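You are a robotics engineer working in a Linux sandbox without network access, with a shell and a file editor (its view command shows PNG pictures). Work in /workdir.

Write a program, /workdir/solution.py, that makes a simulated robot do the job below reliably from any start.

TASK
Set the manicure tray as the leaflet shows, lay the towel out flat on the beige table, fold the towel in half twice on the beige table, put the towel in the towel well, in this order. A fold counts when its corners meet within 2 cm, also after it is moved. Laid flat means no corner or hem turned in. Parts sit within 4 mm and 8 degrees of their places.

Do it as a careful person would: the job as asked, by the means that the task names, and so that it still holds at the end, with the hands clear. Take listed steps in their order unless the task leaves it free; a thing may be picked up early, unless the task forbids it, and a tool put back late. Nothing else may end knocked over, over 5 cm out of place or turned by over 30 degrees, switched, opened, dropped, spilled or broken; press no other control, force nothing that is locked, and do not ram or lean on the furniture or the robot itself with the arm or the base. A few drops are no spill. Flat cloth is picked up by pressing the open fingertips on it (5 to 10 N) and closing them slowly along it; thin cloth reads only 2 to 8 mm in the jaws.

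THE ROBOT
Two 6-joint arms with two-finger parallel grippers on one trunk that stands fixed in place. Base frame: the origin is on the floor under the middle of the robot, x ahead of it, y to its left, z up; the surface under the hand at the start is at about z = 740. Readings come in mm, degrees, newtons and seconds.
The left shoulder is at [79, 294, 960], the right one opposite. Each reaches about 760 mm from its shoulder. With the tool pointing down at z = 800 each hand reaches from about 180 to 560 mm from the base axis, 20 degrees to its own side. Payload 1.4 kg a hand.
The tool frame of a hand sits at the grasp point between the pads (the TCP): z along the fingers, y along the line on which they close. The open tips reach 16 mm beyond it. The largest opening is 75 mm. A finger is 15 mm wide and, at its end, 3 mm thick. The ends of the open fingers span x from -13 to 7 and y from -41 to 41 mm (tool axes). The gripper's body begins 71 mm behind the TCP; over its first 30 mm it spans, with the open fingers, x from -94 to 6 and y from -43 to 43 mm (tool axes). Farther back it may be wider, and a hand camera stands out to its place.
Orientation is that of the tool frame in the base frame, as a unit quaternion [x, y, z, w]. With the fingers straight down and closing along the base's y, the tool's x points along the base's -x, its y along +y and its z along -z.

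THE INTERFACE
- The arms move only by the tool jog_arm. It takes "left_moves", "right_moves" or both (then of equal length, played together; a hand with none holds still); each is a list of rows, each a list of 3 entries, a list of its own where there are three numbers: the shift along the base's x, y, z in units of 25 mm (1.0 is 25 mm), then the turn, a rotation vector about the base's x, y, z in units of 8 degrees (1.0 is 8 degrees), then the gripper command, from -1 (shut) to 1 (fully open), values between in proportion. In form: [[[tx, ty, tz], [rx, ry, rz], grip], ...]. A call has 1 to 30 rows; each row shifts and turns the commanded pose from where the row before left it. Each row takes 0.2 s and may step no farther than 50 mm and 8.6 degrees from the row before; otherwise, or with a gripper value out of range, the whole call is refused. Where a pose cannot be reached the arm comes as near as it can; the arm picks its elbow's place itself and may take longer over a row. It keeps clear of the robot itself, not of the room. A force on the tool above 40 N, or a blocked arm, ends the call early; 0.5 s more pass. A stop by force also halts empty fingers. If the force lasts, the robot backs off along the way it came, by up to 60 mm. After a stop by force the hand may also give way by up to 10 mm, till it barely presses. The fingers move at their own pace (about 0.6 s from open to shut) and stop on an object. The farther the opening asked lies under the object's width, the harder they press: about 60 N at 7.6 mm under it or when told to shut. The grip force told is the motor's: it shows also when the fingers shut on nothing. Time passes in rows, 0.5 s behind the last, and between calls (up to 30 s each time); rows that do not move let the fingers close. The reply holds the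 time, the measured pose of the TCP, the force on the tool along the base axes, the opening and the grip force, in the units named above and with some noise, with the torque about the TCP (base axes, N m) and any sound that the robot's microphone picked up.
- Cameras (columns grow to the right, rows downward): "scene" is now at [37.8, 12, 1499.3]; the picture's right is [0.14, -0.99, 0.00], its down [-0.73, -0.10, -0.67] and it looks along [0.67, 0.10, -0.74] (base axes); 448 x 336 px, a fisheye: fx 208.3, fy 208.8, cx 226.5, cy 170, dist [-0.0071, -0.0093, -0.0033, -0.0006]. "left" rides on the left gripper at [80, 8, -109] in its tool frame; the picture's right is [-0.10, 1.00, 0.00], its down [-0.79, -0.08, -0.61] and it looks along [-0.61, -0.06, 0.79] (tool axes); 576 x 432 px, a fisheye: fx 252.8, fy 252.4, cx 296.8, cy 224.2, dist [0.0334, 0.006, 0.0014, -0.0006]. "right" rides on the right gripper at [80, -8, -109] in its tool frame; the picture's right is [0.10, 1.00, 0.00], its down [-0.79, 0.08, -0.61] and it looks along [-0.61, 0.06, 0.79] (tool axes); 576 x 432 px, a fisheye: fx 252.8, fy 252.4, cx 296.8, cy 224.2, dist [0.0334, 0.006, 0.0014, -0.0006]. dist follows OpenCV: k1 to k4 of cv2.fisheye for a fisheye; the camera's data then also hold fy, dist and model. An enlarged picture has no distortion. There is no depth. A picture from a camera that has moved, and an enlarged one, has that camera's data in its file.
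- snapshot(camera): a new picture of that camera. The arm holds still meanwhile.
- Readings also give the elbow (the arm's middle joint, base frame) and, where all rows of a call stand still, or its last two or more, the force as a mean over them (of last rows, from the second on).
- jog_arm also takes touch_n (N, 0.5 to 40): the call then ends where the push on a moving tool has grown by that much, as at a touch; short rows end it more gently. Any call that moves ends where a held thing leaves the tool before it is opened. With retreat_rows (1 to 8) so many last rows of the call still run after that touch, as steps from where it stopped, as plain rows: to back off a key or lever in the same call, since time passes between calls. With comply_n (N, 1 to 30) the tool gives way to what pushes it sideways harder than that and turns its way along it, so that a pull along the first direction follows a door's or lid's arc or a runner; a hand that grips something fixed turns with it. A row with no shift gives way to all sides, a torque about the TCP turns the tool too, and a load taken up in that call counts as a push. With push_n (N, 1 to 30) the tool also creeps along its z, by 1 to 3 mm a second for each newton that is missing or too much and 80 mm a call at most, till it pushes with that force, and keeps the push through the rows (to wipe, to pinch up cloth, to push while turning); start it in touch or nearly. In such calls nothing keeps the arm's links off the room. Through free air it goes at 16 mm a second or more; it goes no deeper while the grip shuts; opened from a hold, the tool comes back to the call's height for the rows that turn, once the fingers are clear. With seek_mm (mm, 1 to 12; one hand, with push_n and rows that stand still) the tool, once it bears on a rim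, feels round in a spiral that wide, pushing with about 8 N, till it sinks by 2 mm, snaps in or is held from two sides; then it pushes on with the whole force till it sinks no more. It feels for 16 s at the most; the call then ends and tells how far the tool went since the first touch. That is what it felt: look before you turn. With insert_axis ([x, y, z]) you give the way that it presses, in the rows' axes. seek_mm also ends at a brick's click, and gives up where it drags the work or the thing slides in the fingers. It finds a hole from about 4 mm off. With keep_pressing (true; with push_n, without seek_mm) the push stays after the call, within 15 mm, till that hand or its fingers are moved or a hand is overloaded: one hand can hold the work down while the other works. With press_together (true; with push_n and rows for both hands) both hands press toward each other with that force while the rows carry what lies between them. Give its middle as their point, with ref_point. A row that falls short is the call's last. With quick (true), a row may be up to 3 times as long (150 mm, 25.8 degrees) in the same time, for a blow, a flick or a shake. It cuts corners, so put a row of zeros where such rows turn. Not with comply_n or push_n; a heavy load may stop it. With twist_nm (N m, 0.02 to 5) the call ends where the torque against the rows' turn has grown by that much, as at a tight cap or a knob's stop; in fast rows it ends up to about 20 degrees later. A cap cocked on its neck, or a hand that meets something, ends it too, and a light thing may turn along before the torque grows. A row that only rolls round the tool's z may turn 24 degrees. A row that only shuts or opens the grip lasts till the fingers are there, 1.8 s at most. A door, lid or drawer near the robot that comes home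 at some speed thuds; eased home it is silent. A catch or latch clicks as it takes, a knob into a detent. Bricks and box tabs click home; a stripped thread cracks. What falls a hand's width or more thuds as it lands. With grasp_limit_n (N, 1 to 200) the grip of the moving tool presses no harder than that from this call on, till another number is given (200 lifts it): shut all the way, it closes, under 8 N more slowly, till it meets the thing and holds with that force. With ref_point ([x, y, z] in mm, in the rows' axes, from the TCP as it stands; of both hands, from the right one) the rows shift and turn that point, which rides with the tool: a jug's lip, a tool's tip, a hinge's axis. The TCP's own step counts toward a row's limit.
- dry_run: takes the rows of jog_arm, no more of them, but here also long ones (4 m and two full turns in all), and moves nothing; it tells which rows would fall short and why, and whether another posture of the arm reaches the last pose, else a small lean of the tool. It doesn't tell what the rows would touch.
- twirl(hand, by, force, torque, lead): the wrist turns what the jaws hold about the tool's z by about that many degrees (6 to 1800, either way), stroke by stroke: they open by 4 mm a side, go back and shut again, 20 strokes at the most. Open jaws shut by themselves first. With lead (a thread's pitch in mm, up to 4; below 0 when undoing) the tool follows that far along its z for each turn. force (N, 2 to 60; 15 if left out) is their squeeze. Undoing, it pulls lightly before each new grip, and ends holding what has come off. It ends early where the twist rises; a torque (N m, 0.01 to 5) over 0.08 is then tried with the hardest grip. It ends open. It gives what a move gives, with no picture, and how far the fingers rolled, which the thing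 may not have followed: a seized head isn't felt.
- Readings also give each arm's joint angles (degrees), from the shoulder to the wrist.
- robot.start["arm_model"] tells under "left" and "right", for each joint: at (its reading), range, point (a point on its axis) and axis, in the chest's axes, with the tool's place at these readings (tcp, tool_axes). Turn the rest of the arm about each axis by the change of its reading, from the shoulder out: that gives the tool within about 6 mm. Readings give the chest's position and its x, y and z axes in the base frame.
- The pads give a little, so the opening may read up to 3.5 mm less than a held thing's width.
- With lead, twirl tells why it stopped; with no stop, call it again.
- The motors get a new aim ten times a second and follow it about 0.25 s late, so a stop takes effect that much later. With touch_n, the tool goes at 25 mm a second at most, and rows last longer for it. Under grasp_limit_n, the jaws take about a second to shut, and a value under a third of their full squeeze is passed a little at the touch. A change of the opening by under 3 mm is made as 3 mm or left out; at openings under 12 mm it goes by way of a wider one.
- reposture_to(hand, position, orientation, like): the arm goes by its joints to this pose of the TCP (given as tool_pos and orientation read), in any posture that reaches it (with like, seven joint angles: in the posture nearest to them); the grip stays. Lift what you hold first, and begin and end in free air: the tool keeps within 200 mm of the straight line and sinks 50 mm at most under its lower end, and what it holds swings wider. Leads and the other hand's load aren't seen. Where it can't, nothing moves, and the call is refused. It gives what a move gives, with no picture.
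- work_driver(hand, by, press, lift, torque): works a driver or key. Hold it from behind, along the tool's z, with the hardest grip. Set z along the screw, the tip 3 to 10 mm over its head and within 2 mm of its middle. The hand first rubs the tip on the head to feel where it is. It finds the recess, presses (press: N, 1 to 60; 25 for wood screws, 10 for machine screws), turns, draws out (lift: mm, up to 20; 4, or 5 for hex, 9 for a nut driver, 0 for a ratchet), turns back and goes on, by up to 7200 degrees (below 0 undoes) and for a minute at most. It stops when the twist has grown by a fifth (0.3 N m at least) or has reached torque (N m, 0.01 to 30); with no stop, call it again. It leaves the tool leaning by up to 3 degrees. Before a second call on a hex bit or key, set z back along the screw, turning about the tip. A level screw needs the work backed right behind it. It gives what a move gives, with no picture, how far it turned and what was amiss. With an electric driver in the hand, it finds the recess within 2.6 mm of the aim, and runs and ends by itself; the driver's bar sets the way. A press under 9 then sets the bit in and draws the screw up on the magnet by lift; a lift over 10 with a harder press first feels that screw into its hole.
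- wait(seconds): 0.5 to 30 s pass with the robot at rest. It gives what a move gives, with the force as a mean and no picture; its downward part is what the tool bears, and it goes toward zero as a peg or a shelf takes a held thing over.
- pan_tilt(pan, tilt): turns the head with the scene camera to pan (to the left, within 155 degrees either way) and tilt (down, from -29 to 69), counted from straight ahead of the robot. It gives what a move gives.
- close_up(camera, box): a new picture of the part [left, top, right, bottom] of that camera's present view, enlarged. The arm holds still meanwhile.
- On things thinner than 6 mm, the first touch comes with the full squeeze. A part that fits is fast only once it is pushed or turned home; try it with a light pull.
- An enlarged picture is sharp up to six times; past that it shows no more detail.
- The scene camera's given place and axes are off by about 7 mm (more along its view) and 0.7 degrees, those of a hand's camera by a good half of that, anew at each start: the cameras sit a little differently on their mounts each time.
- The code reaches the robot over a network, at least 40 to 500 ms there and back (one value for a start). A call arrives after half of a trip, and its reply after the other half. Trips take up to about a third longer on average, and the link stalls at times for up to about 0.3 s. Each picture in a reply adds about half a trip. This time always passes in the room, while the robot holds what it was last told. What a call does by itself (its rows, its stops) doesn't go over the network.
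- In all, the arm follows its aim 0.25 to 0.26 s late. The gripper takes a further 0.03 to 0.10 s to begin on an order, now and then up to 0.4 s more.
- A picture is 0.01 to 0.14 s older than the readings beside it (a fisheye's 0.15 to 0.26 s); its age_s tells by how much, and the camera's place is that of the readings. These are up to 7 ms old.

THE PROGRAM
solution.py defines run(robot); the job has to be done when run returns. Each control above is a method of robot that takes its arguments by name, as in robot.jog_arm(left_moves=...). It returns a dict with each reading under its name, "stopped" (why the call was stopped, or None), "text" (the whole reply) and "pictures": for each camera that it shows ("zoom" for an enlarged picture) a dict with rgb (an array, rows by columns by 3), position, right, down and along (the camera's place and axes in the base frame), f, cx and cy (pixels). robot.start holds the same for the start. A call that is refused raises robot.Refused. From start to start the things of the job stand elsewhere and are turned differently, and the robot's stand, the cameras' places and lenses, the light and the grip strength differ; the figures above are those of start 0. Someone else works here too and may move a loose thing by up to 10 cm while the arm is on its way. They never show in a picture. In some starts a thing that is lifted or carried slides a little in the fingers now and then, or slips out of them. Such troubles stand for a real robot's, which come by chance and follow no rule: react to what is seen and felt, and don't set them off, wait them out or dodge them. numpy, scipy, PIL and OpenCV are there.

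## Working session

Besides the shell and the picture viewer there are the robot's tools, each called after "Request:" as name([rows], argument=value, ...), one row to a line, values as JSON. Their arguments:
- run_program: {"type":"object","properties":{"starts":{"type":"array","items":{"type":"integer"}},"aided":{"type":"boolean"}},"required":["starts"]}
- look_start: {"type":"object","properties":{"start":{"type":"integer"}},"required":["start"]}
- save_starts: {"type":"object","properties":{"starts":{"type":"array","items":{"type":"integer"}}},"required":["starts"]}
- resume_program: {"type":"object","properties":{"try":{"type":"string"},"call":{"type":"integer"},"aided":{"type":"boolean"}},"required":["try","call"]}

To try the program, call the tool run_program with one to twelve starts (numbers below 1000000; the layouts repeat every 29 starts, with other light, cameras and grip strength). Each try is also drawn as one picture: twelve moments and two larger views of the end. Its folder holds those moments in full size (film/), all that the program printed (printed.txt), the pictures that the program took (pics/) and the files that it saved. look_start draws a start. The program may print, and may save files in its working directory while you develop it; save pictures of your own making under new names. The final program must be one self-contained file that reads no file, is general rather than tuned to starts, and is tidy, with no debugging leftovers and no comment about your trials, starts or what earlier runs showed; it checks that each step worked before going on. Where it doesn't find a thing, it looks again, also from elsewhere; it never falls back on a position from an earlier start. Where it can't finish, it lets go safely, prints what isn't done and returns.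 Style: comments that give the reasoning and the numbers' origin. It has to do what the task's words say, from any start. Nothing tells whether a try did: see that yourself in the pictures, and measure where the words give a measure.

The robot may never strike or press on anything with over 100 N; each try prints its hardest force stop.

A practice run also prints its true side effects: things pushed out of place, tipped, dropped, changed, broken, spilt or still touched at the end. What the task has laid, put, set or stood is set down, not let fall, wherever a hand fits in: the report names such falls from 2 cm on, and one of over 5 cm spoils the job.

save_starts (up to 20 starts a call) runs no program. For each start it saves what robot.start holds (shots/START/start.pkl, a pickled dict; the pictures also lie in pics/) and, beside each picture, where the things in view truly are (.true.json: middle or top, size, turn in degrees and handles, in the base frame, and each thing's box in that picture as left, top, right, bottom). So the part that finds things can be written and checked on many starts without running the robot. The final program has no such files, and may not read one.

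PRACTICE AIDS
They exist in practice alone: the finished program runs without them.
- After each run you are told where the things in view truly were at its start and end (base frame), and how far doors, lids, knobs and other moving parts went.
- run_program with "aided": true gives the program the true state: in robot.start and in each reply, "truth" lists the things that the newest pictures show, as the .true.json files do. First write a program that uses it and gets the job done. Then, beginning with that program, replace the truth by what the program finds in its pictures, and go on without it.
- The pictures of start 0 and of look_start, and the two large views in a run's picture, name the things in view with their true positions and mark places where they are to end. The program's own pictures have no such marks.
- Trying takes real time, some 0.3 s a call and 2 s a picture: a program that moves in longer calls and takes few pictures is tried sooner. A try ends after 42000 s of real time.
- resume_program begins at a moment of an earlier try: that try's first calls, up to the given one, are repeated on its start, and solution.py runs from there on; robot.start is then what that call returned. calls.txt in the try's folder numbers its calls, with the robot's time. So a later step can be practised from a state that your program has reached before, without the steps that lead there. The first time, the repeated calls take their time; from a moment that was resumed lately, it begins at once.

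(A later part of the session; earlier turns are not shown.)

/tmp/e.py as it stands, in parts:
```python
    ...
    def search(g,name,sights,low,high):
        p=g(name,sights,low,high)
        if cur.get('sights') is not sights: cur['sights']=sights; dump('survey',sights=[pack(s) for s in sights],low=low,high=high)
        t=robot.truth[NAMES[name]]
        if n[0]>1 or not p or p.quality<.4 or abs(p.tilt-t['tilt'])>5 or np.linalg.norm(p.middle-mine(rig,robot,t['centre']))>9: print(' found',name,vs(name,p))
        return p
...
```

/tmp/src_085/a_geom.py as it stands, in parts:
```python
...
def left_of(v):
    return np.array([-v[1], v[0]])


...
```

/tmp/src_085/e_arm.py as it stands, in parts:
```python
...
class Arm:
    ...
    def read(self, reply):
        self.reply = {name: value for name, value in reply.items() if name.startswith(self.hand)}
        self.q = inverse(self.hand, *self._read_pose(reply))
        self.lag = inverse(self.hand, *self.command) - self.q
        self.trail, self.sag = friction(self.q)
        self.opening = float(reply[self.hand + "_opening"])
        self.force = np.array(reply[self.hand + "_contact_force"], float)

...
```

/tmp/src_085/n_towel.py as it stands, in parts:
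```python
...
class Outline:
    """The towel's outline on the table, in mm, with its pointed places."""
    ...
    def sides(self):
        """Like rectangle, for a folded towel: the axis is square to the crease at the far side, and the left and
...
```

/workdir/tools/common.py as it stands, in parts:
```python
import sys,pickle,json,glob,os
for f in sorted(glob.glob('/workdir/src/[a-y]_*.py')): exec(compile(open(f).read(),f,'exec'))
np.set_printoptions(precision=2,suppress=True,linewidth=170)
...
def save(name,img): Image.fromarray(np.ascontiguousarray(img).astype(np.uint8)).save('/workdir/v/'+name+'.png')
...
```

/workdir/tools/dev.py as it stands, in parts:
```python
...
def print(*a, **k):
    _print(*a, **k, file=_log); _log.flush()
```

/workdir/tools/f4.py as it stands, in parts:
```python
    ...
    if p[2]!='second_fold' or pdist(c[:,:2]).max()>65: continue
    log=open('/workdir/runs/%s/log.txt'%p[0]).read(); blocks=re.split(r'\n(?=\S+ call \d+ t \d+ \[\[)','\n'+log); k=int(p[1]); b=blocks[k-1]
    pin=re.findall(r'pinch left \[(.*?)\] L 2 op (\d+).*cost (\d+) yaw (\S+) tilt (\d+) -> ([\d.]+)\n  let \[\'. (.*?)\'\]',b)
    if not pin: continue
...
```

```bash
cd /workdir && for d in runs/085_* runs/086_*; do echo "${d#runs/} $(grep -E '^side' $d/log.txt) $(grep -E 'L 2 op|^VAR (second|F2)' $d/log.txt | grep -B1 -E '^VAR' | grep -v '^--' | sed -E 's/ pinch left//; s/L 2 op//; s/VAR (second|F2) +/=> /; s/side.*//' | head -4 | tr '\n' ' ')"; done; sed -n 215,330p src/n_towel.py
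```

```text
085_start1 side -1  [393.2 181.2]  58.0 cost 0 yaw 3 tilt 0 -> 7.3 => e   9.4  -1.4  
085_start10 side -1  [393.9 132.9]  58.0 cost 1 yaw 5 tilt 0 -> 6.6 => e  13.0  -1.2  
085_start15 side -1  [396.7 193.8]  58.0 cost 0 yaw 4 tilt 0 -> 7.6 => e   3.8   3.2  
085_start16 side -1  [375.1 228.4]  58.0 cost 0 yaw 2 tilt 0 -> 7.2 => e  14.0  -9.3   [372.9 199.4]  58.0 cost 2 yaw 2 tilt 10 -> 7.6 => e  18.1 -14.2  
085_start18 side -1  [389.7 138. ]  58.0 cost 0 yaw 2 tilt 0 -> 7.8 => e   0.3   4.5  
085_start2 side -1  [418.  176.5]  58.0 cost 0 yaw 2 tilt 0 -> 6.8 => e  10.4  -2.8   [416.7 151.8]  58.0 cost 29 yaw 19 tilt 20 -> 7.0 => e -17.3 -51.4  
085_start20 side 1  [388.2 279.2]  58.0 cost 0 yaw -5 tilt 0 -> 8.2 => e   4.0   0.3   [419.2 344.2]  58.0 cost 0 yaw -10 tilt 0 -> 8.2 => e   4.8  -4.4  
085_start22 side 1  [375.7 380.8]  58.0 cost 0 yaw -1 tilt 0 -> 6.8 => e   3.0  -0.0  
085_start23 side 1  [385.9 250.7]  58.0 cost 0 yaw -4 tilt 0 -> 8.0 => e   1.0  -0.5  
085_start25 side -1  [384.9 206.1]  58.0 cost 21 yaw 10 tilt 0 -> 5.8 => e  16.1  -0.0  
085_start28 side -1  [383.5 210.7]  58.0 cost 0 yaw -3 tilt 0 -> 8.3 => e  10.3  -7.1  
085_start9 side -1  [380.2 206.1]  58.0 cost 0 yaw 0 tilt 0 -> 7.4 => e   2.1   2.4  
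086_start10 side -1  [384.  142.7]  58.0 cost 0 yaw 2 tilt 0 -> 8.8 => e   1  -1   [379.4 141.9]  58.0 cost 0 yaw 2 tilt 0 -> 8.5 => e  -2   4  
086_start15 side -1  [375.5 204.5]  58.0 cost 0 yaw 1 tilt 0 -> 8.4 => e  -5   3  
086_start16 side -1  [376.7 228.5]  58.0 cost 0 yaw 2 tilt 0 -> 7.6 => e   4  -8   [382.6 226.1]  58.0 cost 0 yaw 4 tilt 0 -> 7.6 => e   1   3  
086_start2 side -1  [418.4 178.6]  58.0 cost 0 yaw 2 tilt 0 -> 7.8 => e  10  -1   [406.4 171.8]  58.0 cost 0 yaw 2 tilt 0 -> 7.0 => e   7  -5  
086_start20 side 1  [366.8 280.2]  58.0 cost 0 yaw 1 tilt 0 -> 6.1 => e  13 -12   [370.7 281.3]  58.0 cost 0 yaw -2 tilt 0 -> 7.8 => e   2  -1  
086_start21 side 1  [417.5 432.9]  58.0 cost 4 yaw -9 tilt 10 -> 7.6 => e   0   7   [439.3 426.4]  58.0 cost 3 yaw -3 tilt 10 -> 7.2 => e   0  10  
086_start23 side 1  [380.1 247.8]  58.0 cost 0 yaw -2 tilt 0 -> 8.5 => e  -4   3  
086_start25 side -1  [404.5 204.3]  58.0 cost 6 yaw 3 tilt 0 -> 7.7 => e   9  -4  
086_start27 side -1  [368.4 305.6]  58.0 cost 21 yaw 1 tilt 38 -> 7.2 => e   9  -7  
086_start28 side -1  [383.5 209.6]  58.0 cost 0 yaw -2 tilt 0 -> 7.7 => e   1  -1  
086_start5 side 1  [530.2 281.2]  58.0 cost 1 yaw -24 tilt 10 -> 7.0 => e  11   0  
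086_start7 side -1 

    @staticmethod
    def purple(rgb, table):
        c = log_colour(rgb) - table
        return np.minimum(c[..., 2] - c[..., 1], 3 * (c[..., 0] - c[..., 1]) + 0.3)

    def look(self):
        self.rig.rest_both()
        return self.rig.look_round(self.see)

    def rough_plan(self):
        return Plan(self.rig.overview(), (100, -700), (950, 640), CLOTH_Z, 4.0)

    def see(self):
        rig, plan = self.rig, self.rough_plan()
        self.patch = self.purple(plan.rgb, rig.table_colour()) > 0.25
        rough = self.outline(plan, rig.table_colour()).points
        low, high = rough.min(0) - 25, rough.max(0) + 25
        view = rig.close_view(np.array([[x, y, CLOTH_Z] for x in (low[0], high[0]) for y in (low[1], high[1])]), 0)
        self.plan = Plan(view, low, high, CLOTH_Z - 1, 0.7)
        return self.outline(self.plan, rig.table_colour())

    def still_there(self):
        """Raises if over 15 square cm of purple now show more than 16 mm from where it was seen."""
        now = self.purple(self.rough_plan().rgb, self.rig.table_colour()) > 0.4
        if (ndimage.binary_opening(now, iterations=2) & ~ndimage.binary_dilation(self.patch, iterations=4)).sum() > 95:
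            raise Trouble("the towel has been moved")

    def outline(self, plan, table):
        """The outline of the largest purple patch, drawn half way between its colour and the table's."""
        score = cv2.GaussianBlur(self.purple(plan.rgb, table) * plan.seen, (0, 0), 0.8)
        level = 0.5 * np.median(score[score > 0.3]) if (score > 0.3).any() else 1.0
        rings = cv2.findContours((score > level).astype(np.uint8), cv2.RETR_EXTERNAL, cv2.CHAIN_APPROX_NONE)[0]
        ring = max(rings, key=cv2.contourArea, default=None)
        if ring is None or cv2.contourArea(ring) * plan.mm ** 2 < 2000:
            raise Trouble("the towel is not in view")
        ring = ring[:, 0] if cv2.contourArea(ring, oriented=True) > 0 else ring[::-1, 0]
        ring = ndimage.gaussian_filter1d(plan.to_mm(ring), 1.2, axis=0, mode="wrap")
        along = np.r_[0, np.cumsum(np.linalg.norm(np.diff(np.vstack([ring, ring[:1]]), axis=0), axis=1))]
        return Outline(np.array([np.interp(np.arange(0, along[-1]), along[:-1], c, period=along[-1]) for c in ring.T]).T)

    def set_back(self, outline, corner, along, outward):
        """How far the top layer's edge lies behind the outermost one, beside a corner of the folded towel.

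        Its shadow ends in the innermost rise of light; with none in sight, the edges are flush."""
        u, v = ((outline.points - corner) @ np.c_[along, outward]).T
        places, depths = np.arange(18.0, 46.0), np.arange(-3, 34, 0.5)
        edge = np.array([v[np.abs(u - mm) < 1.5].max() for mm in places])
        points = corner + places[:, None, None] * along + (edge[:, None] - depths)[..., None] * outward
        light = cv2.remap(log_colour(self.plan.rgb).mean(-1), self.plan.to_px(points).astype(np.float32), None, cv2.INTER_LINEAR)
        rise = 2 * ndimage.gaussian_filter1d(light.mean(0), 2, order=1)
        edges = depths[(rise == ndimage.maximum_filter1d(rise, 5)) & (rise > 0.03) & (depths > 2.5)]
        # It lies about 8.5 mm higher, and so seems to lean away from the head, which is 750 mm up. Its blur adds 1.7 mm.
        return max(edges, default=0.0) + 8.5 * (corner - HEAD) @ outward / 750 - 1.7

    def is_flat(self, outline):
        sizes = np.sort(outline.rectangle()[2])
        return (sum(tip.crisp for tip in outline.tips()) == 4 and outline.area > 0.92 * sizes.prod()
                and outline.area > 0.955 * TOWEL_LONG * TOWEL_SHORT and outline.points[:, 0].min() > self.rig.front + 5)

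    def plan_hem(self, hem, site=None):
        """Picks a hold for each hand such that both fit at once; tells whether there is such a pair."""
        site, hands = site or self.site, self.hands
        goals = [(site.at(DEPTH + 15, across), hem.sense * site.ahead) for across in (INSET, TOWEL_SHORT - INSET)]
        best = np.inf
        for right_inset, *right in hem.ends[0]:
            # The best pinch at each pitch: the steeper ones leave the left hand more room.
            for pinch in list({way.pitch: way for way in hands.pinches(self.right, *right, goals[0], (), hem.skim)[::-1]}.values())[::-1]:
                joints = [self.right.inverse(*pose) for pose in (pinch.hover(), pinch.pose(10.0))]
                centres, radii = arm_shapes(self.right, joints, pinch.opening)
                shapes = [(centres[:, k], radii + 3) for k in (0, 1)]
                for left_inset, *left in hem.ends[1]:
                    # Each mm of cloth that hangs beyond a hand counts like one of crowding.
                    cost = pinch.cost + 2 * (right_inset + left_inset) + 60 * ((not right[3]) + (not left[3]))
                    ways = hands.pinches(self.left, *left, goals[1], shapes, hem.skim) if cost + 8 < best else []
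                    if ways and cost + ways[0].cost < best:
                        best, hem.beside = cost + ways[0].cost, shapes
                        hem.holds = {self.right: (*right, goals[0]), self.left: (*left, goals[1])}
                        hem.across = {self.right: right_inset, self.left: TOWEL_SHORT + TAUT - left_inset}
        return best < np.inf

    def take_hem(self, hem):
        self.hands.take(self.left, *hem.holds[self.left], hem.beside, self.still_there, hem.skim)
        self.hands.take(self.right, *hem.holds[self.right], check=self.still_there, skim=hem.skim)
        self.hands.carry({arm: [self.hands.holding(arm) + 60 * UP] for arm in hem.holds}, 22)

    def carry_hem(self, hem, way, step, level=0, still=2, site=None):
        """Both hands take the held hem through points given as (along the site, height)."""
        site = site or self.site
        ways = {arm: np.array([at(site.at(along, hem.across[arm]), TABLE_Z + height)
                               for along, height in way]) for arm in (self.right, self.left)}
        # High up, the left hand has to pass the window sill.
        high = (ways[self.left][:, 2] > 900) & (ways[self.left][:, 0] < self.rig.front + 290)
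        ways[self.left][high, 1] = np.minimum(ways[self.left][high, 1], self.rig.side - 66)
        self.hands.carry(ways, step, {arm: hem.sense * site.ahead for arm in ways}, level, still)

    def lay_down(self, hem, hang, overrun=110.0):
        """Lays what hangs from both hands toward the robot, dragging it a little to smooth it.

        If the right hand cannot begin far enough out, they end up to overrun mm nearer, or a pleat would stay."""
        far = min(hang + 95, self.site.reach(738))
        end = DEPTH + 2 - np.clip(hang + 63 - far, 0, overrun)
        self.carry_hem(hem, [(far / 2, HANG + 55), (far, hang + 40)], 24, still=4)
        self.carry_hem(hem, [(far - 5, hang + 10), (far - 150, hang - 55), (end + 58, 70), (end, DROP)], 16, 1)
        self.hands.settle()
        self.hands.let_go({self.right: -self.site.ahead, self.left: -self.site.ahead})

    def lay_flat(self, hem):
        self.take_hem(hem)
        self.lay_down(hem, HANG)

    def lay_across(self, hem):
        """Hangs the towel from any two corners and lays it down: then a hem runs ahead from the right one."""
        self.take_hem(hem)
        span = np.linalg.norm(self.hands.holding(self.left) - self.hands.holding(self.right))
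        hem.across = {self.right: 25.0, self.left: min(35 + span, max(self.rig.side - 60 - self.site.origin[1], 245))}
```

```bash
cd /workdir && cat tools/devcloth.py | cut -c1-260; cat src/b_cam.py; grep -n "def " src/e_arm.py src/g_rig.py
```

```text
def show(robot,rig,tag,zoom=True):
    rig.overview(); t=robot.truth['towel']; c=np.array(t['own_corners'])
    if zoom:
        m=np.array(t['centre'],float); rig.close_view(m+np.array([[-200,-200,0],[200,200,0],[-200,200,0],[200,-200,0]]))
    print(tag,'call',robot.n,'t',robot.t,c.astype(int).tolist(),'open',t['lies_open'],'top',t['top_z'],'sides',np.linalg.norm(c-np.roll(c,-1,0),axis=1).astype(int))
    return np.array([mine(rig,robot,p) for p in c])
def mine(rig,robot,p):
    t=robot.truth['manicure tray']; return rz(rig.tray[2]-t['yaw'])@(np.array(p,float)-[t['centre'][0],t['centre'][1],0])+[rig.tray[0],rig.tray[1],0]
def P(*a): return np.array(a,float)
def pinch(a,xy,R,opening=38,force=5,z=757):
    g=np.r_[xy[:2],z+40]; g0=opening/37.5-1
    a.through([(g+[0,0,50],R),(g,R)],grip=g0); a.settle(g,R,mm=2,tries=2)
    a.through([(np.r_[g[:2],z],R)],step=8,still=1)
    base=a.q+a.lag; d=a.pressing([0,0,-force])
    a._send([base+d*.5,base+d,base+d]+[base+d]*10,[g0]*3+list(np.linspace(g0,-1,8))+[-1,-1]); print('pinch',a.pose()[0],a.force,a.opening)
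def load_cal(robot):
    rig=Rig(robot)
    for l,r,fix,head,tray in CALS:
        if np.linalg.norm(np.r_[l,r]-np.r_[robot.start['left_tool_pos'],robot.start['right_tool_pos']])<3:
            for a,f in zip(rig.arms.values(),fix): a.set_fix(np.array(f))
            rig.head_fix=tuple(np.array(h) for h in head); robot.pan_tilt(pan=0,tilt=60)
            rig.rest_both()
            rig.overview(); rig.set_tray(np.array(tray)); rig.find_table(); return rig
    rig.calibrate(); checkpoint(robot,'cal',rig)
    pickle.dump((robot.start['left_tool_pos'],robot.start['right_tool_pos'],[a.fix for a in rig.arms.values()],rig.head_fix,rig.tray),open('cal.pkl','wb'))
    return rig
_n=[0]
def seen(robot,T,tag,o=None):
    o=o or T.look(); t=robot.truth['towel']; c=np.array([mine(T.rig,robot,p) for p in t['own_corners']])
    print(tag,'call',robot.n,'t',int(robot.t),c.astype(int).tolist(),'open',t['lies_open'],'top',t['top_z'],'sides',np.linalg.norm(c-np.roll(c,-1,0),axis=1).astype(int),'area',int(o.area/100),'rect',o.rectangle()[2].round())
    D=spatial.distance.pdist(c[:,:2])
    if 'fold' in tag or 'well' in tag: n=o.rectangle()[1]; print('   GAPS',D.round(),((c-c[c[:,2].argmin()])[:,:2]@np.c_[n,left_of(n)]).round().astype(int).tolist(),c[:,2].astype(int))
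    im=T.plan.rgb.copy(); px=lambda p: tuple(T.plan.to_px(p).round().astype(int).tolist())
    for t in o.tips(): cv2.line(im,px(t.xy-4*t.inward),px(t.xy-16*t.inward),(0,255,0) if t.crisp else (255,255,0),2)
    for k,p in enumerate(c): cv2.circle(im,px(p),3+3*k,(255,0,0),1)
    im=np.ascontiguousarray(im.transpose(1,0,2)[::-1,::-1]); im=cv2.resize(im,None,fx=.7,fy=.7,interpolation=cv2.INTER_AREA); cv2.putText(im,tag,(3,14),0,.5,(255,255,255),1)
    _n[0]+=1; cv2.imwrite('t%02d.png'%_n[0],im[...,::-1]); pickle.dump((T.plan.rgb,T.plan.low,o.points,c),open('t%02d.pkl'%_n[0],'wb'))
    return o,c
def corners(robot,rig): return np.array([mine(rig,robot,p) for p in robot.truth['towel']['own_corners']])
def rescue(T,e):
    print(' TROUBLE',e)
    for a in (T.left,T.right):
        p,R=a.pose()
        if p[2]<1150:
            a.jaws(40)
            try: a.through([(p+40*UP,R)])
            except Trouble: pass
def true_solids(rig,robot):
    for n,t in robot.truth.items():
        if n in ('manicure tray','towel','beige table','towel well') or 'centre' not in t: continue
        c=mine(rig,robot,t['centre']); s=np.array(t['size'])/2
        if t.get('tilt',0)>5: s[:]=s.max()
        rig.room.solids[n]=Solid(c,rz(t['yaw']),s)
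    R,p=tray_pose(rig.tray)
    for n,h in dict(lotion=99,cleanser=84,block=85,file=110,cup=42,jar=44,pot=36,pusher=112).items():
        x,y,r,_=HOLES[n]; rig.room.solids['set '+n]=Solid(p+R@[x,y,6+h/2],R,[r+2,r+2,h/2],True)
def film(rig,tag):
    v=rig.overview(); im=cv2.resize(v.rgb[90:336,60:300],None,fx=1.5,fy=1.5,interpolation=cv2.INTER_CUBIC); cv2.putText(im,tag,(3,14),0,.5,(255,255,255),1)
    _n[0]+=1; cv2.imwrite('t%02d.png'%_n[0],im[...,::-1])
def fences(a,b): m=at((a[:2]+b[:2])/2,0); return (m,unit(at(a[:2]-b[:2],0))),(m,unit(at(b[:2]-a[:2],0)))
def handpic(a,tag,size=60):
    v=a.look(); p,R=a.pose(); z=a.look_closely(v,p+R[:,2]*14+np.array([[size,0,0],[-size,0,0],[0,size,0],[0,-size,0]]),0)
    im=cv2.resize(z.rgb,(380,380),interpolation=cv2.INTER_AREA); cv2.putText(im,tag,(3,14),0,.5,(255,255,255),1)
    _n[0]+=1; cv2.imwrite('t%02d.png'%_n[0],im[...,::-1])

def spy(robot,T,pics=True):
    look=T.look; H=T.hands; pinch=H.pinch; k=[0]
    def look2(*a):
        o=look(*a); seen(robot,T,str(getattr(T,'last',None)),o); k[0]+=1; checkpoint(robot,'%d'%robot.n,T.rig); return o
    def pinch2(a,p,*args):
        w=pinch(a,p,*args); print(' pinch',a.hand,p.xy,'L',p.layers,'op',p.opening,'cost %.0f yaw %.0f tilt %.0f'%(p.cost,direction(p.R[:,1])-90,math.degrees(math.acos(min(1,-p.R[2,2])))),'->',w)
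        if pics and p.layers: handpic(a,'%s L%d %.1f'%(a.hand,p.layers,w))
        return w
    T.look=look2; H.pinch=pinch2
def blockers(rig,arm,q,op=50,lim=45):
    C,r=arm_shapes(arm,[q],op); c=C[0,0]; out={n:(round((s.distance(c)-r).min()),int((s.distance(c)-r).argmin())) for n,s in list(rig.room.solids.items())+[('body%d'%k,b) for k,b in enumerate(rig.room.body)] if (s.distance(c)-r).min()<lim}
    g=gaps_between((C,r),rig.room.other_arm(arm))[0]
    if g<lim: out['arm']=round(g)
    return out
def tell_stops(rig):
    global drive
    d=drive
    def drive(plans,**k):
        try: d(plans,**k)
        except Trouble as e:
            print('  STOP',str(e)[:150],[(a.hand,a.joints().round().tolist(),blockers(rig,a,a.joints(),a.opening)) for a in rig.arms.values()]); raise
def watch(robot,T):
    H=T.hands; let_go=H.let_go; carry=H.carry; last={}
    def carry2(ways,*a,**k):
        carry(ways,*a,**k)
        inward=a[1] if len(a)>1 else None
        for arm,w in ways.items():
            R=arm.pose()[1]; W=H.held[arm].turned(inward[arm]) if inward else R
            last[arm]='%s miss %s slant %.0f yaw %.0f'%(arm.hand[0],(H.holding(arm)-w[-1]).round().astype(int).tolist(),math.degrees(math.acos(min(1,R[2]@W[2]))),wrap(direction(R[:,1])-direction(W[:,1])))
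    def let2(ways,*a,**k):
        if getattr(T,'last','') in ('first_fold','second_fold','put_in_well','lay_flat'):
            T.rig.overview(); print('  let',[last.get(x) for x in ways],[H.holding(x)[:2].round().astype(int).tolist() for x in ways],corners(robot,T.rig).round().astype(int).tolist())
        let_go(ways,*a,**k)
    set_down=H.set_down
    def set2(arm,*a,**k):
        T.rig.overview(); print('  let',[last.get(arm)],[H.holding(arm)[:2].round().astype(int).tolist()],corners(robot,T.rig).round().astype(int).tolist())
        H.let_go=lambda *a,**k:(print('  DROPPED'),let_go(*a,**k))
        try: set_down(arm,*a,**k)
        finally: H.let_go=let2
    H.carry=carry2; H.let_go=let2; H.set_down=set2
def capped(T,N):
    look=T.look; n=[0]
    def f(*a):
        o=look(*a); n[0]+=1
        if n[0]>=N and T.last!='put_in_well': raise SystemError('cap')
        return o
    T.look=f
def slide(T,xy,vec,force,top=7,opening=40):
    a=T.left; R=tool_R(wrap(direction(vec),180),0); p=at(xy,TABLE_Z+TIP+top)
    T.rig.room.travel(a,a.inverse(p+45*UP,R),opening); a.through([(p+12*UP,R)],step=12); a.settle(p+12*UP,R,mm=1.5,tries=2)
    way=a.commands(a.solve(line([a.pose(),(p,R)],4.0))); push=a.pressing([0,0,-force])
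    drive({a:(way+[way[-1]+push*k for k in (.5,1,1)],[a.grip]*(len(way)+3))}); p0=a.pose()[0]; f0=a.force; aim=np.zeros(2); log=[]
    for _ in range(4):
        miss=vec-(a.pose()[0]-p0)[:2]
        if np.linalg.norm(miss)<1.5: break
        way=a.commands(a.solve(line([(p+at(aim,0),R),(p+at(aim+miss,0),R)],3.0)),a.inverse(p+at(aim,0),R)); aim=aim+miss
        drive({a:([q+push for q in way+way[-1:]*2],[a.grip]*(len(way)+2))}); log.append((a.pose()[0]-p0).round(1).tolist())
    here=a.pose()[0]; a.through([(here+10*UP,R),(here+45*UP,R)],step=5)
    print(' slide',xy,vec,force,'z %.1f'%(p0[2]-TABLE_Z-TIP),f0,log)
NAMES=dict(cleanser='cleanser bottle',lotion='hand lotion bottle',file='salon file',block='shine block',jar='cuticle cream jar',cup='soaking cup',pusher='cuticle pusher',pot='dappen pot')
def pack(s): return dict(view=s.view.__dict__,table=s.table,doubt=s.doubt,fingers=s.fingers and (s.fingers[0].__dict__,s.fingers[1].astype(np.uint8)))
def pose_of(t): return t and (t.p,t.R,t.quality)
def record(robot,S,keep=True):
    F=S.finder; rig=S.rig; n=[0]; cur={}
    def dump(tag,**d):
        n[0]+=1
        if keep: pickle.dump(dict(d,solids={k:v.__dict__ for k,v in rig.room.solids.items()},tray=rig.tray,front=rig.front,side=rig.side,truth=dict(robot.truth)),open('r%03d_%s.pkl'%(n[0],tag),'wb'))
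    def wrap_(o,name,f):
        g=getattr(o,name); setattr(o,name,lambda *a,**k: f(g,*a,**k))
    def vs(name,p):
        t=robot.truth[NAMES[name]]; return '%s tilt %.0f/%d q %.2f'%((p.middle-mine(rig,robot,t['centre'])).round().astype(int).tolist(),p.tilt,t['tilt'],p.quality) if p else None
    def search(g,name,sights,low,high):
        p=g(name,sights,low,high)
        if cur.get('sights') is not sights: cur['sights']=sights; dump('survey',sights=[pack(s) for s in sights],low=low,high=high)
        t=robot.truth[NAMES[name]]
        if n[0]>1 or not p or p.quality<.4 or abs(p.tilt-t['tilt'])>5 or np.linalg.norm(p.middle-mine(rig,robot,t['centre']))>9: print(' found',name,vs(name,p))
        return p
    wrap_(F,'search',search)
    def closer(g,*a): cur['close']=g(*a); return cur['close']
    wrap_(F,'closer',closer)
    def look_again(g,arm,name,s):
        before=F.parts[name]; p=None
        try: p=g(arm,name,s); return p
        finally:
            dump('pick_'+name,sight=pack(cur['close']),guess=pose_of(before),found=pose_of(p),tool=arm.pose())
            print('  look',p and '%s tilt %.0f q %.2f'%(p.middle-before.middle,p.tilt,p.quality))
    wrap_(S,'look_again',look_again)
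    def pick(g,name,m):
        cur['name']=name; z=m.part.R.T@m.pose[1]
        print(name,'t %d call %d'%(robot.t,robot.n),m.arm.hand,'cost %.0f lean %.0f width %.0f/%.0f'%(m.cost,math.degrees(math.atan2(-z[2,0],-z[2,2])),m.width,m.opening),'STOP%d'%m.goal.tilt if np.linalg.norm(m.goal.p-S.hole(name).p)>1 else ''); return g(name,
    wrap_(S,'pick',pick)
    for a in rig.arms.values():
        def jaws(g,o,*x,**k):
            w=g(o,*x,**k)
            if o==0 and 'name' in cur and k.get('grasp_limit_n',0)<30: print('  grip',w)
            return w
        wrap_(a,'jaws',jaws)
    def see_held(g,arm):
        before=S.held; s=g(arm); h=S.held; dump('held_'+cur['name'],sight=pack(cur['close']),guess=pose_of(before),found=pose_of(h),tool=arm.pose(),opening=arm.opening,filled=S.filled()); turn=np.degrees(rotvec(h.R@before.R.T))
        if h is before or np.linalg.norm(h.p-before.p)>2.5 or np.linalg.norm(turn)>3: print('  held op %.1f'%arm.opening,'foot',h.p-before.p,'turn',turn,'SAME' if h is before else '')
        return s
    wrap_(S,'see_held',see_held)
    def see_tray(g,sight,name):
        fit=fit_tray(sight.view,rig.tray,S.filled()+[name],near=True); R,p=sight.view.R@fit.R,sight.view.p+sight.view.R@fit.t; d=S.hole(name,(R,p)).p-S.hole(name).p
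        if fit.count<100 or fit.share<.55 or np.linalg.norm(d)>3: print('  tray n %d share %.2f'%(fit.count,fit.share),d)
        return g(sight,name)
    wrap_(S,'see_tray',see_tray)
    def lower(g,arm,p,R):
        ok=g(arm,p,R); print('  lower','P'*ok[1],arm.pose()[0]-p); return ok
    wrap_(S,'lower',lower)
    def footed(g,part,sights):
        p=g(part,sights); name=[n for n in SHAPES if SHAPES[n] is part.shape][0]
        if name=='file' or p.quality<.3:
            dump('set_'+name,sight=pack(sights[0]),guess=pose_of(part),found=pose_of(p)); t=robot.truth[NAMES[name]]
            print('   true',name,(mine(rig,robot,t['centre'])-S.hole(name).middle).round(1),t['tilt'])
        return p
    wrap_(F,'footed',footed)
def report(robot,S):
    S.rig.rest_both(); S.rig.overview(); S.rig.close_view(S.rig.tray_corners(),12); out=[]
    for n in ORDER:
        t=robot.truth[NAMES[n]]; d=mine(S.rig,robot,t['centre'])-S.hole(n).middle
        if np.linalg.norm(d)>3.5 or t['tilt']>5: out.append((n,d.round().tolist(),t['tilt']))
    print('PARTS t %d'%robot.t,'OK' if not out else out)
def fake_set(rig,robot):
    S=Setting(rig); true_solids(rig,robot); S.finder.find_board()
    for k in [k for k in rig.room.solids if k.startswith('set ') or k=='manicure board']: del rig.room.solids[k]
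    for n in ORDER: S.finder.note(n,S.hole(n))
    return S

def judge(F,force=0):
    true=F.is_true; left=[force]
    def is_true(o):
        v=F.first_fold_error(o) if F.folds==1 else F.second_fold_gap(o); aim=F.aim; ok=true(o)
        print('  judge fold',F.folds,'%.1f'%v,'aim %.1f'%aim,ok)
        if ok and F.folds==2 and left[0]: left[0]-=1; print('  judge FORCED'); return False
        return ok
    F.is_true=is_true
_choose=Folding.choose
def _choose2(F,*a):
    r=_choose(F,*a); F.towel.last=r and r[0].__name__; return r
Folding.choose=_choose2


class View:
    """One picture with its camera: maps between pixels and the base frame."""

    def __init__(self, pic):
        self.rgb = np.asarray(pic["rgb"])
        self.p = np.array(pic["position"], float)
        u, _, vt = np.linalg.svd(np.column_stack([pic["right"], pic["down"], pic["along"]]))
        self.R = u @ vt
        self.f = np.array([pic["f"], pic.get("fy", pic["f"])], float)
        self.c = np.array([pic["cx"], pic["cy"]], float)
        self.dist = np.array(pic["dist"], float) if pic.get("model") == "fisheye" else None

    def _bend(self, theta):
        t2, k = theta * theta, self.dist
        return theta * (1 + t2 * (k[0] + t2 * (k[1] + t2 * (k[2] + t2 * k[3]))))

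    def pixels(self, X):
        """Pixels of points given in the camera's own axes."""
        if self.dist is None:
            return X[..., :2] / np.maximum(X[..., 2:], 1e-3) * self.f + self.c
        r = np.hypot(X[..., 0], X[..., 1]) + 1e-9
        theta = np.minimum(np.arctan2(r, X[..., 2]), 1.6)
        return X[..., :2] * (self._bend(theta) / r)[..., None] * self.f + self.c

    def project(self, P):
        return self.pixels((np.asarray(P, float) - self.p) @ self.R)

    def inside(self, px, border=2):
        h, w = self.rgb.shape[:2]
        return ((px[..., 0] >= border) & (px[..., 0] <= w - 1 - border)
                & (px[..., 1] >= border) & (px[..., 1] <= h - 1 - border))
src/e_arm.py:11:def between(a, b, t):
src/e_arm.py:16:def pose_gap(a, b):
src/e_arm.py:21:def line(poses, step, turn=6.0):
src/e_arm.py:31:def grip_for(opening):
src/e_arm.py:35:def friction(q):
src/e_arm.py:57:def corrected_joints(q, lean, fix):
src/e_arm.py:66:def footing(hand, fix):
src/e_arm.py:72:def drive(plans, **options):
src/e_arm.py:101:def allowed(ways):
src/e_arm.py:113:def jog_rows(pose, steps):
src/e_arm.py:124:    def __init__(self, robot, hand):
src/e_arm.py:136:    def set_fix(self, fix):
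src/e_arm.py:139:    def _read_pose(self, reply):
src/e_arm.py:143:    def read(self, reply):
src/e_arm.py:151:    def resume(self, reply):
src/e_arm.py:163:    def lean(self):
src/e_arm.py:167:    def joints(self):
src/e_arm.py:170:    def forward(self, q):
src/e_arm.py:174:    def inverse(self, p, axes):
src/e_arm.py:177:    def pose(self):
src/e_arm.py:180:    def heading(self, p):
src/e_arm.py:183:    def camera_in_tool(self, fix=None):
src/e_arm.py:187:    def to_reading(self, q_true, lean=0.0):
src/e_arm.py:190:    def margin(self, q):
src/e_arm.py:194:    def commands(self, joints, start=None):
src/e_arm.py:204:    def play(self, joints, opening=None, still=1, **options):
src/e_arm.py:209:    def solve(self, poses):
src/e_arm.py:215:    def through(self, poses, step=25.0, turn=6.0, opening=None, still=1, **options):
src/e_arm.py:219:    def curve(self, corners, step=35.0, start=None):
src/e_arm.py:229:    def swing(self, corners, opening=None, step=35.0):
src/e_arm.py:232:    def settle(self, p, R, mm=0.8, tries=5):
src/e_arm.py:248:    def pressing(self, force):
src/e_arm.py:256:    def jaws(self, opening, rows=2, **options):
src/e_arm.py:263:    def _placed(self, pic):
src/e_arm.py:270:    def look(self):
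src/e_arm.py:274:    def look_closely(self, view, points, border=12):
src/e_arm.py:280:def box_around(view, points, border, least):
src/g_rig.py:6:def tray_pose(place):
src/g_rig.py:11:def fit_tray(view, place, filled=(), search=0.0, near=False):
src/g_rig.py:17:def tray_place(fit):
src/g_rig.py:23:def commonest(pixels, like=None):
src/g_rig.py:37:    def __init__(self, view, low, high, z, mm=1.0):
src/g_rig.py:45:    def to_mm(self, px):
src/g_rig.py:48:    def to_px(self, xy):
src/g_rig.py:55:    def __init__(self, robot):
src/g_rig.py:64:    def rest_joints(self, hand):
src/g_rig.py:68:    def _head_view(self, pic):
src/g_rig.py:73:    def overview(self):
src/g_rig.py:77:    def close_view(self, points, border=4):
src/g_rig.py:81:    def look_round(self, find):
src/g_rig.py:98:    def table_colour(self):
src/g_rig.py:104:    def tray_corners(self, place=None):
src/g_rig.py:109:    def find_tray(self, filled=()):
src/g_rig.py:133:    def find_table(self):
src/g_rig.py:154:    def set_tray(self, place):
src/g_rig.py:159:    def survey_poses(self, hand):
src/g_rig.py:186:    def _solve(self, samples):
src/g_rig.py:190:        def misfit(x):
src/g_rig.py:214:    def _fix_head(self, fit):
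src/g_rig.py:227:    def go_rest(self, hand):
src/g_rig.py:234:    def rest_both(self):
src/g_rig.py:243:    def calibrate(self):
```

```bash
cd /workdir && cat > tools/reg2.py <<'E'
import glob,re,sys,pickle,numpy as np
A=sys.argv[1:]; sys.argv=sys.argv[:1]
exec(''.join(open(f).read() for f in sorted(glob.glob('/workdir/src/[a-y]_*.py'))))
rows=[]
for d in sorted(glob.glob('runs/0[78]*')):
    if int(d[5:8])<int(A[0]): continue
    try: L=open(d+'/log.txt').read().split('\n')
    except Exception: continue
    P=[pickle.load(open(f,'rb')) for f in sorted(glob.glob(d+'/t*.pkl'))]
    looks=[k for k,l in enumerate(L) if re.search(r' call \d+ t \d+ \[\[',l)]
    if len(P)!=len(looks): continue
    for n,k in enumerate(looks):
        if n and L[k].split()[0] in('second_fold','F2'):
            seg=L[looks[n-1]:k]; pin=[l for l in seg if 'L 2 op' in l]; let=[l for l in seg if l.startswith('  let')]
            if not pin or not let: continue
            xy=np.array(re.search(r'\[(.*?)\]',pin[-1]).group(1).split(),float); w=float(pin[-1].split('->')[1]); tilt=float(re.search(r'tilt (\d+)',pin[-1]).group(1))
            c0,c1=P[n-1][3],P[n][3]; o=Outline(P[n-1][2]); m,a,(Ln,W)=o.sides(); side=np.sign((xy-m)@left_of(a)); out=-side*left_of(a)
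            hold=np.array(eval(re.search(r"\] (\[\[-?\d+, -?\d+\]\])",let[-1]).group(1))[0],float); cl=np.array(eval(let[-1][let[-1].rindex('[['):]),float)
            k2=np.argsort(-c0[:,:2]@out)[:2]; B=k2[c0[k2,2].argmin()]; Aa,D,C=3-B,(B+2)%4,B^1
            s=c1[:,:2]@out; t=-c1[:,:2]@a; e=(s[D]+s[C]-s[Aa]-s[B])/2; ee=(t[D]+t[C]-t[Aa]-t[B])/2
            if abs(e)>30 or abs(ee)>30: continue
            s0=c0[:,:2]@out; t0=-c0[:,:2]@a; dep=xy@out-(s0[D]+s0[C])/2; tgt=(s0[Aa]+s0[B])/2-hold@out; base=(s[Aa]+s[B]-s0[Aa]-s0[B])/2; tail=(s[D]+s[C])/2-hold@out
            rows.append((e,ee,side,w,dep,tgt,base,tail-dep,tilt))
            print('%-14s side %2d w %.1f tilt %2d e %5.1f = depth %.1f - target %.1f - base %4.1f + tail %5.1f | end %5.1f = skew %4.1f + hand %4.1f - base %4.1f + flap %5.1f %s'%(d[5:],side,w,tilt,e,dep,tgt,base,tail-dep,ee,(t0[D]+t0[C]-t0[Aa]-t0[B])/2,-(hold-xy)@a,(t[Aa]+t[B]-t0[Aa]-t0[B])/2,(t[D]+t[C]-t0[D]-t0[C])/2+(hold-xy)@a,'DROP' if any('DROPPED' in l for l in seg) else ''))
R=np.array(rows); np.save('/tmp/reg2.npy',R)
E
python tools/reg2.py 80
```

```text
080_start1     side -1 w 7.5 tilt  0 e  -1.1 = depth 33.5 - target 50.3 - base -19.2 + tail  -3.5 | end  -0.9 = skew  6.8 + hand -3.1 - base  4.1 + flap  -0.6 
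080_start10    side -1 w 8.5 tilt  0 e   3.2 = depth 39.9 - target 50.7 - base -14.1 + tail  -0.2 | end  -9.9 = skew  0.0 + hand -1.8 - base  8.3 + flap   0.1 
080_start15    side -1 w 8.0 tilt  0 e  -2.7 = depth 34.9 - target 47.8 - base -16.4 + tail  -6.1 | end   3.9 = skew  5.4 + hand -0.4 - base -2.1 + flap  -3.2 
080_start18    side -1 w 8.7 tilt  0 e  -1.2 = depth 35.4 - target 53.1 - base -14.7 + tail   1.8 | end   3.1 = skew  8.6 + hand -1.7 - base  3.9 + flap   0.1 
080_start20    side  1 w 8.2 tilt  0 e   2.3 = depth 38.1 - target 50.5 - base -20.3 + tail  -5.6 | end  -3.6 = skew  5.1 + hand -3.1 - base  4.7 + flap  -1.0 
080_start22    side  1 w 7.3 tilt  0 e  -1.0 = depth 34.0 - target 51.8 - base -19.9 + tail  -3.0 | end   1.0 = skew  9.4 + hand -1.8 - base  5.9 + flap  -0.6 
080_start23    side  1 w 7.7 tilt  0 e   0.5 = depth 31.0 - target 51.7 - base -18.0 + tail   3.2 | end  -2.0 = skew  6.8 + hand -1.0 - base  2.8 + flap  -5.0 
080_start25    side -1 w 7.1 tilt  0 e   6.1 = depth 33.6 - target 49.7 - base -7.3 + tail  14.9 | end   1.0 = skew  5.0 + hand -1.9 - base  3.1 + flap   0.9 DROP
080_start27    side -1 w 7.6 tilt 38 e   9.0 = depth 35.4 - target 51.9 - base -17.0 + tail   8.5 | end  -4.5 = skew  4.4 + hand -2.1 - base 10.0 + flap   3.2 
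080_start7     side -1 w 7.4 tilt  0 e  -1.0 = depth 36.6 - target 50.5 - base -6.3 + tail   6.6 | end   0.1 = skew  3.4 + hand -1.5 - base  2.9 + flap   1.1 DROP
082_start1     side -1 w 7.7 tilt  0 e   1.5 = depth 33.1 - target 52.4 - base -10.2 + tail  10.6 | end  -0.1 = skew  8.6 + hand -2.4 - base  4.7 + flap  -1.6 
082_start10    side -1 w 8.5 tilt  0 e   1.0 = depth 37.9 - target 51.4 - base -0.5 + tail  14.0 | end  -4.0 = skew  6.3 + hand -2.5 - base  4.5 + flap  -3.3 
082_start15    side -1 w 8.0 tilt  0 e  -0.9 = depth 31.8 - target 49.4 - base -4.1 + tail  12.6 | end   1.1 = skew  8.6 + hand -2.9 - base -0.8 + flap  -5.4 
082_start16    side -1 w 7.6 tilt  0 e   9.0 = depth 37.6 - target 49.2 - base -3.0 + tail  17.6 | end -15.5 = skew  3.4 + hand -2.6 - base  7.0 + flap  -9.3 
082_start18    side -1 w 7.8 tilt  0 e  -1.8 = depth 36.4 - target 50.7 - base  0.3 + tail  12.7 | end   4.1 = skew  5.8 + hand -2.6 - base -4.5 + flap  -3.6 
082_start2     side -1 w 7.8 tilt  0 e   6.4 = depth 37.6 - target 49.8 - base -5.0 + tail  13.7 | end -11.5 = skew  3.2 + hand -1.5 - base  6.0 + flap  -7.2 
082_start20    side  1 w 8.8 tilt  0 e  -0.5 = depth 36.2 - target 51.8 - base -8.4 + tail   6.7 | end  -1.5 = skew  8.6 + hand -0.8 - base  4.2 + flap  -5.0 DROP
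082_start22    side  1 w 9.0 tilt  0 e  -0.6 = depth 34.7 - target 51.8 - base -8.9 + tail   7.7 | end  -2.5 = skew  9.4 + hand -3.3 - base  4.3 + flap  -4.2 
082_start23    side  1 w 8.2 tilt  0 e  -1.5 = depth 29.0 - target 47.6 - base -6.1 + tail  11.0 | end  -0.0 = skew  6.9 + hand -2.9 - base  1.8 + flap  -2.2 DROP
082_start27    side  1 w 8.0 tilt 10 e  -0.8 = depth 34.5 - target 56.0 - base -9.2 + tail  11.4 | end   1.6 = skew 12.8 + hand -2.2 - base  6.3 + flap  -2.7 DROP
082_start28    side -1 w 7.0 tilt  0 e   8.1 = depth 34.2 - target 48.0 - base -9.6 + tail  12.3 | end  -6.9 = skew  7.9 + hand -2.8 - base  8.4 + flap  -3.7 
082_start9     side -1 w 6.2 tilt  0 e  -0.9 = depth 32.8 - target 53.5 - base -8.3 + tail  11.5 | end   1.1 = skew 10.4 + hand -1.4 - base  2.0 + flap  -5.9 DROP
083_start10    side -1 w 8.8 tilt  0 e  -1.4 = depth 38.9 - target 50.8 - base -10.9 + tail  -0.4 | end   2.0 = skew  3.4 + hand  0.9 - base  3.4 + flap   1.1 
083_start16    side -1 w 8.4 tilt  0 e  -0.2 = depth 38.7 - target 49.6 - base -7.2 + tail   3.5 | end  -4.0 = skew  5.6 + hand  1.2 - base  5.9 + flap  -4.9 
083_start18    side -1 w 7.7 tilt  0 e  -3.4 = depth 34.7 - target 52.2 - base -19.8 + tail  -5.6 | end   1.7 = skew  4.3 + hand -1.0 - base  4.3 + flap   2.7 
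083_start2     side -1 w 8.1 tilt  0 e  -3.8 = depth 34.5 - target 50.3 - base -15.0 + tail  -3.0 | end   3.2 = skew  5.8 + hand  0.2 - base  1.3 + flap  -1.4 
083_start20    side  1 w 7.6 tilt  0 e   3.0 = depth 38.3 - target 48.9 - base -13.5 + tail   0.2 | end  -1.0 = skew  5.5 + hand -0.5 - base  5.1 + flap  -1.0 
083_start22    side  1 w 7.9 tilt  0 e  -2.7 = depth 34.2 - target 50.1 - base -15.3 + tail  -2.1 | end   4.7 = skew  9.6 + hand  0.8 - base  3.5 + flap  -2.2 
083_start23    side  1 w 7.8 tilt  0 e  -3.1 = depth 28.9 - target 47.8 - base -12.6 + tail   3.2 | end   1.9 = skew  4.1 + hand -0.6 - base  3.0 + flap   1.4 
083_start28    side -1 w 8.0 tilt  0 e   6.4 = depth 38.4 - target 49.2 - base -12.9 + tail   4.3 | end  -5.7 = skew  0.4 + hand -0.9 - base  3.8 + flap  -1.4 
083_start9     side -1 w 7.8 tilt  0 e  -4.0 = depth 31.7 - target 51.1 - base -15.0 + tail   0.4 | end   8.5 = skew  9.2 + hand  1.4 - base  0.7 + flap  -1.3 
086_start10    side -1 w 8.8 tilt  0 e   0.5 = depth 38.4 - target 49.7 - base -12.0 + tail  -0.1 | end  -1.5 = skew  3.2 + hand  0.1 - base  1.5 + flap  -3.2 
086_start10    side -1 w 8.5 tilt  0 e  -2.0 = depth 37.7 - target 49.6 - base -15.0 + tail  -5.2 | end   4.0 = skew  6.0 + hand  0.5 - base  3.0 + flap   0.5 
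086_start15    side -1 w 8.4 tilt  0 e  -4.5 = depth 34.0 - target 49.5 - base -16.5 + tail  -5.6 | end   3.0 = skew  8.1 + hand  0.2 - base  3.8 + flap  -1.5 
086_start16    side -1 w 7.6 tilt  0 e   3.9 = depth 37.6 - target 46.3 - base -12.9 + tail  -0.3 | end  -8.1 = skew  1.2 + hand -0.1 - base  7.7 + flap  -1.5 
086_start16    side -1 w 7.6 tilt  0 e   1.1 = depth 38.8 - target 47.6 - base -10.2 + tail  -0.3 | end   2.5 = skew  1.7 + hand -1.4 - base -3.5 + flap  -1.4 
086_start16    side -1 w 6.8 tilt  0 e   8.8 = depth 37.7 - target 47.5 - base -16.8 + tail   1.8 | end  -8.2 = skew  2.5 + hand  0.0 - base  9.4 + flap  -1.3 
086_start2     side -1 w 7.8 tilt  0 e  10.5 = depth 34.8 - target 49.7 - base -20.4 + tail   5.0 | end  -1.2 = skew  8.8 + hand -1.1 - base  4.4 + flap  -4.4 
086_start2     side -1 w 7.0 tilt  0 e   7.4 = depth 38.6 - target 49.4 - base -14.8 + tail   3.3 | end  -4.7 = skew  8.2 + hand  0.7 - base  6.5 + flap  -7.2 
086_start20    side  1 w 6.1 tilt  0 e  13.3 = depth 36.1 - target 43.9 - base -24.3 + tail  -3.2 | end -11.6 = skew  4.2 + hand -0.5 - base 10.3 + flap  -5.1 
086_start20    side  1 w 7.8 tilt  0 e   2.0 = depth 35.3 - target 46.2 - base -17.8 + tail  -4.9 | end  -1.1 = skew  7.2 + hand -0.1 - base  6.0 + flap  -2.2 
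086_start21    side  1 w 7.6 tilt 10 e   0.2 = depth 33.7 - target 52.1 - base -17.6 + tail   1.1 | end   7.1 = skew 11.0 + hand  1.0 - base  4.1 + flap  -0.9 
086_start21    side  1 w 7.2 tilt 10 e  -0.2 = depth 36.5 - target 49.3 - base -16.4 + tail  -3.9 | end  10.0 = skew  9.1 + hand  1.3 - base  2.2 + flap   1.9 
086_start23    side  1 w 8.5 tilt  0 e  -4.0 = depth 29.7 - target 45.4 - base -11.0 + tail   0.7 | end   3.6 = skew  4.3 + hand -0.6 - base  0.1 + flap  -0.1 
086_start25    side -1 w 7.7 tilt  0 e   9.2 = depth 34.6 - target 48.1 - base -15.5 + tail   7.2 | end  -4.2 = skew  5.2 + hand  3.3 - base  7.2 + flap  -5.5 
086_start27    side -1 w 7.2 tilt 38 e   9.5 = depth 35.9 - target 47.7 - base -19.0 + tail   2.2 | end  -6.5 = skew  7.9 + hand  0.2 - base 10.9 + flap  -3.7 
086_start28    side -1 w 7.7 tilt  0 e   1.0 = depth 38.3 - target 48.1 - base -15.3 + tail  -4.4 | end  -1.0 = skew  4.7 + hand  0.4 - base  6.4 + flap   0.4 
086_start5     side  1 w 7.0 tilt 10 e  11.2 = depth 36.6 - target 47.9 - base -14.0 + tail   8.4 | end   0.5 = skew  8.6 + hand -0.1 - base  6.8 + flap  -1.2 
```

```bash
cd /workdir && python - <<'E'
s=open('tools/reg2.py').read()
s=s.replace("rows.append((e,ee,side,w,dep,tgt,base,tail-dep,tilt))","sl=cl[:,:2]@out; tl=-cl[:,:2]@a; rows.append((e,ee,side,w,dep,tgt,(sl[Aa]+sl[B]-s0[Aa]-s0[B])/2,base,tail-dep,tilt,(t0[D]+t0[C]-t0[Aa]-t0[B])/2,-(hold-xy)@a,(tl[Aa]+tl[B]-t0[Aa]-t0[B])/2,(t[Aa]+t[B]-t0[Aa]-t0[B])/2,(sl[D]+sl[C]-sl[Aa]-sl[B])/2,(tl[D]+tl[C]-tl[Aa]-tl[B])/2,int(d[5:8]),(cl[D,2]+cl[C,2])/2))")
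s=s.replace("            print('%-14s","            if len(A)>1: print('%-14s")
open('tools/reg2.py','w').write(s)
E
python tools/reg2.py 80; python - <<'E'
import numpy as np
np.set_printoptions(precision=2,suppress=True,linewidth=160)
R=np.load('/tmp/reg2.npy'); R=R[R[:,16]!=82]
N='e ee side w dep tgt b0 base tail tilt skew hand eb0 eb sl tl batch zl'.split(); D={n:R[:,k] for k,n in enumerate(N)}
print(len(R)); print({n:(round(D[n].mean(),1),round(D[n].std(),1)) for n in N})
def reg(y,*xs):
    X=np.c_[tuple([np.ones(len(R))]+[eval(x,{},D) for x in xs])]; c=np.linalg.lstsq(X,D[y],rcond=None)[0]; print(y,xs,c,'res %.1f'%((D[y]-X@c).std()*(len(R)/(len(R)-X.shape[1]))**.5))
reg('e','w'); reg('e','tgt+b0'); reg('e','tgt+b0','side'); reg('e','tgt+b0','dep','side'); reg('e','tgt+b0','dep','w','side');reg('e','tgt+b0','w','side'); reg('e','sl','side'); reg('e','sl','zl','side'); reg('e','eb0'); reg('e','w','dep','tgt','side')
reg('ee','w'); reg('ee','hand-eb0'); reg('ee','hand-eb0','skew'); reg('ee','skew');reg('ee','hand-eb0','skew','w'); reg('ee','tl'); reg('ee','e')
E
```

```text
36
{'e': (np.float64(2.0), np.float64(5.0)), 'ee': (np.float64(-0.5), np.float64(4.9)), 'side': (np.float64(-0.3), np.float64(0.9)), 'w': (np.float64(7.8), np.float64(0.6)), 'dep': (np.float64(35.7), np.float64(2.6)), 'tgt': (np.float64(49.3), np.float64(2.0)), 'b0': (np.float64(-7.4), np.float64(1.5)), 'base': (np.float64(-15.1), np.float64(3.9)), 'tail': (np.float64(0.5), np.float64(4.7)), 'tilt': (np.float64(2.9), np.float64(8.9)), 'skew': (np.float64(5.7), np.float64(2.7)), 'hand': (np.float64(-0.4), np.float64(1.3)), 'eb0': (np.float64(2.1), np.float64(0.9)), 'eb': (np.float64(4.5), np.float64(3.2)), 'sl': (np.float64(-56.4), np.float64(5.1)), 'tl': (np.float64(-8.6), np.float64(4.7)), 'batch':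 (np.float64(83.6), np.float64(2.5)), 'zl': (np.float64(797.1), np.float64(6.4))}
e ('w',) [41.33 -5.06] res 4.1
e ('tgt+b0',) [57.59 -1.33] res 3.8
e ('tgt+b0', 'side') [57.85 -1.34 -0.39] res 3.8
e ('tgt+b0', 'dep', 'side') [40.69 -1.25  0.38 -0.  ] res 3.8
e ('tgt+b0', 'dep', 'w', 'side') [46.05 -0.8   0.46 -3.46 -0.37] res 3.4
e ('tgt+b0', 'w', 'side') [66.08 -0.94 -3.2  -0.81] res 3.5
e ('sl', 'side') [19.02  0.3   0.16] res 4.9
e ('sl', 'zl', 'side') [-212.28    0.42    0.3     1.56] res 4.8
e ('eb0',) [-4.65  3.17] res 4.1
e ('w', 'dep', 'tgt', 'side') [37.34 -4.92  0.61 -0.38 -0.47] res 3.7
ee ('w',) [-19.     2.38] res 4.8
ee ('hand-eb0',) [3.08 1.45] res 4.5
ee ('hand-eb0', 'skew') [-2.64  1.1   0.86] res 4.0
ee ('skew',) [-6.13  0.99] res 4.2
ee ('hand-eb0', 'skew', 'w') [-22.59   0.71   0.98   2.36] res 3.8
ee ('tl',) [3.39 0.45] res 4.6
ee ('e',) [ 0.87 -0.68] res 3.7
```

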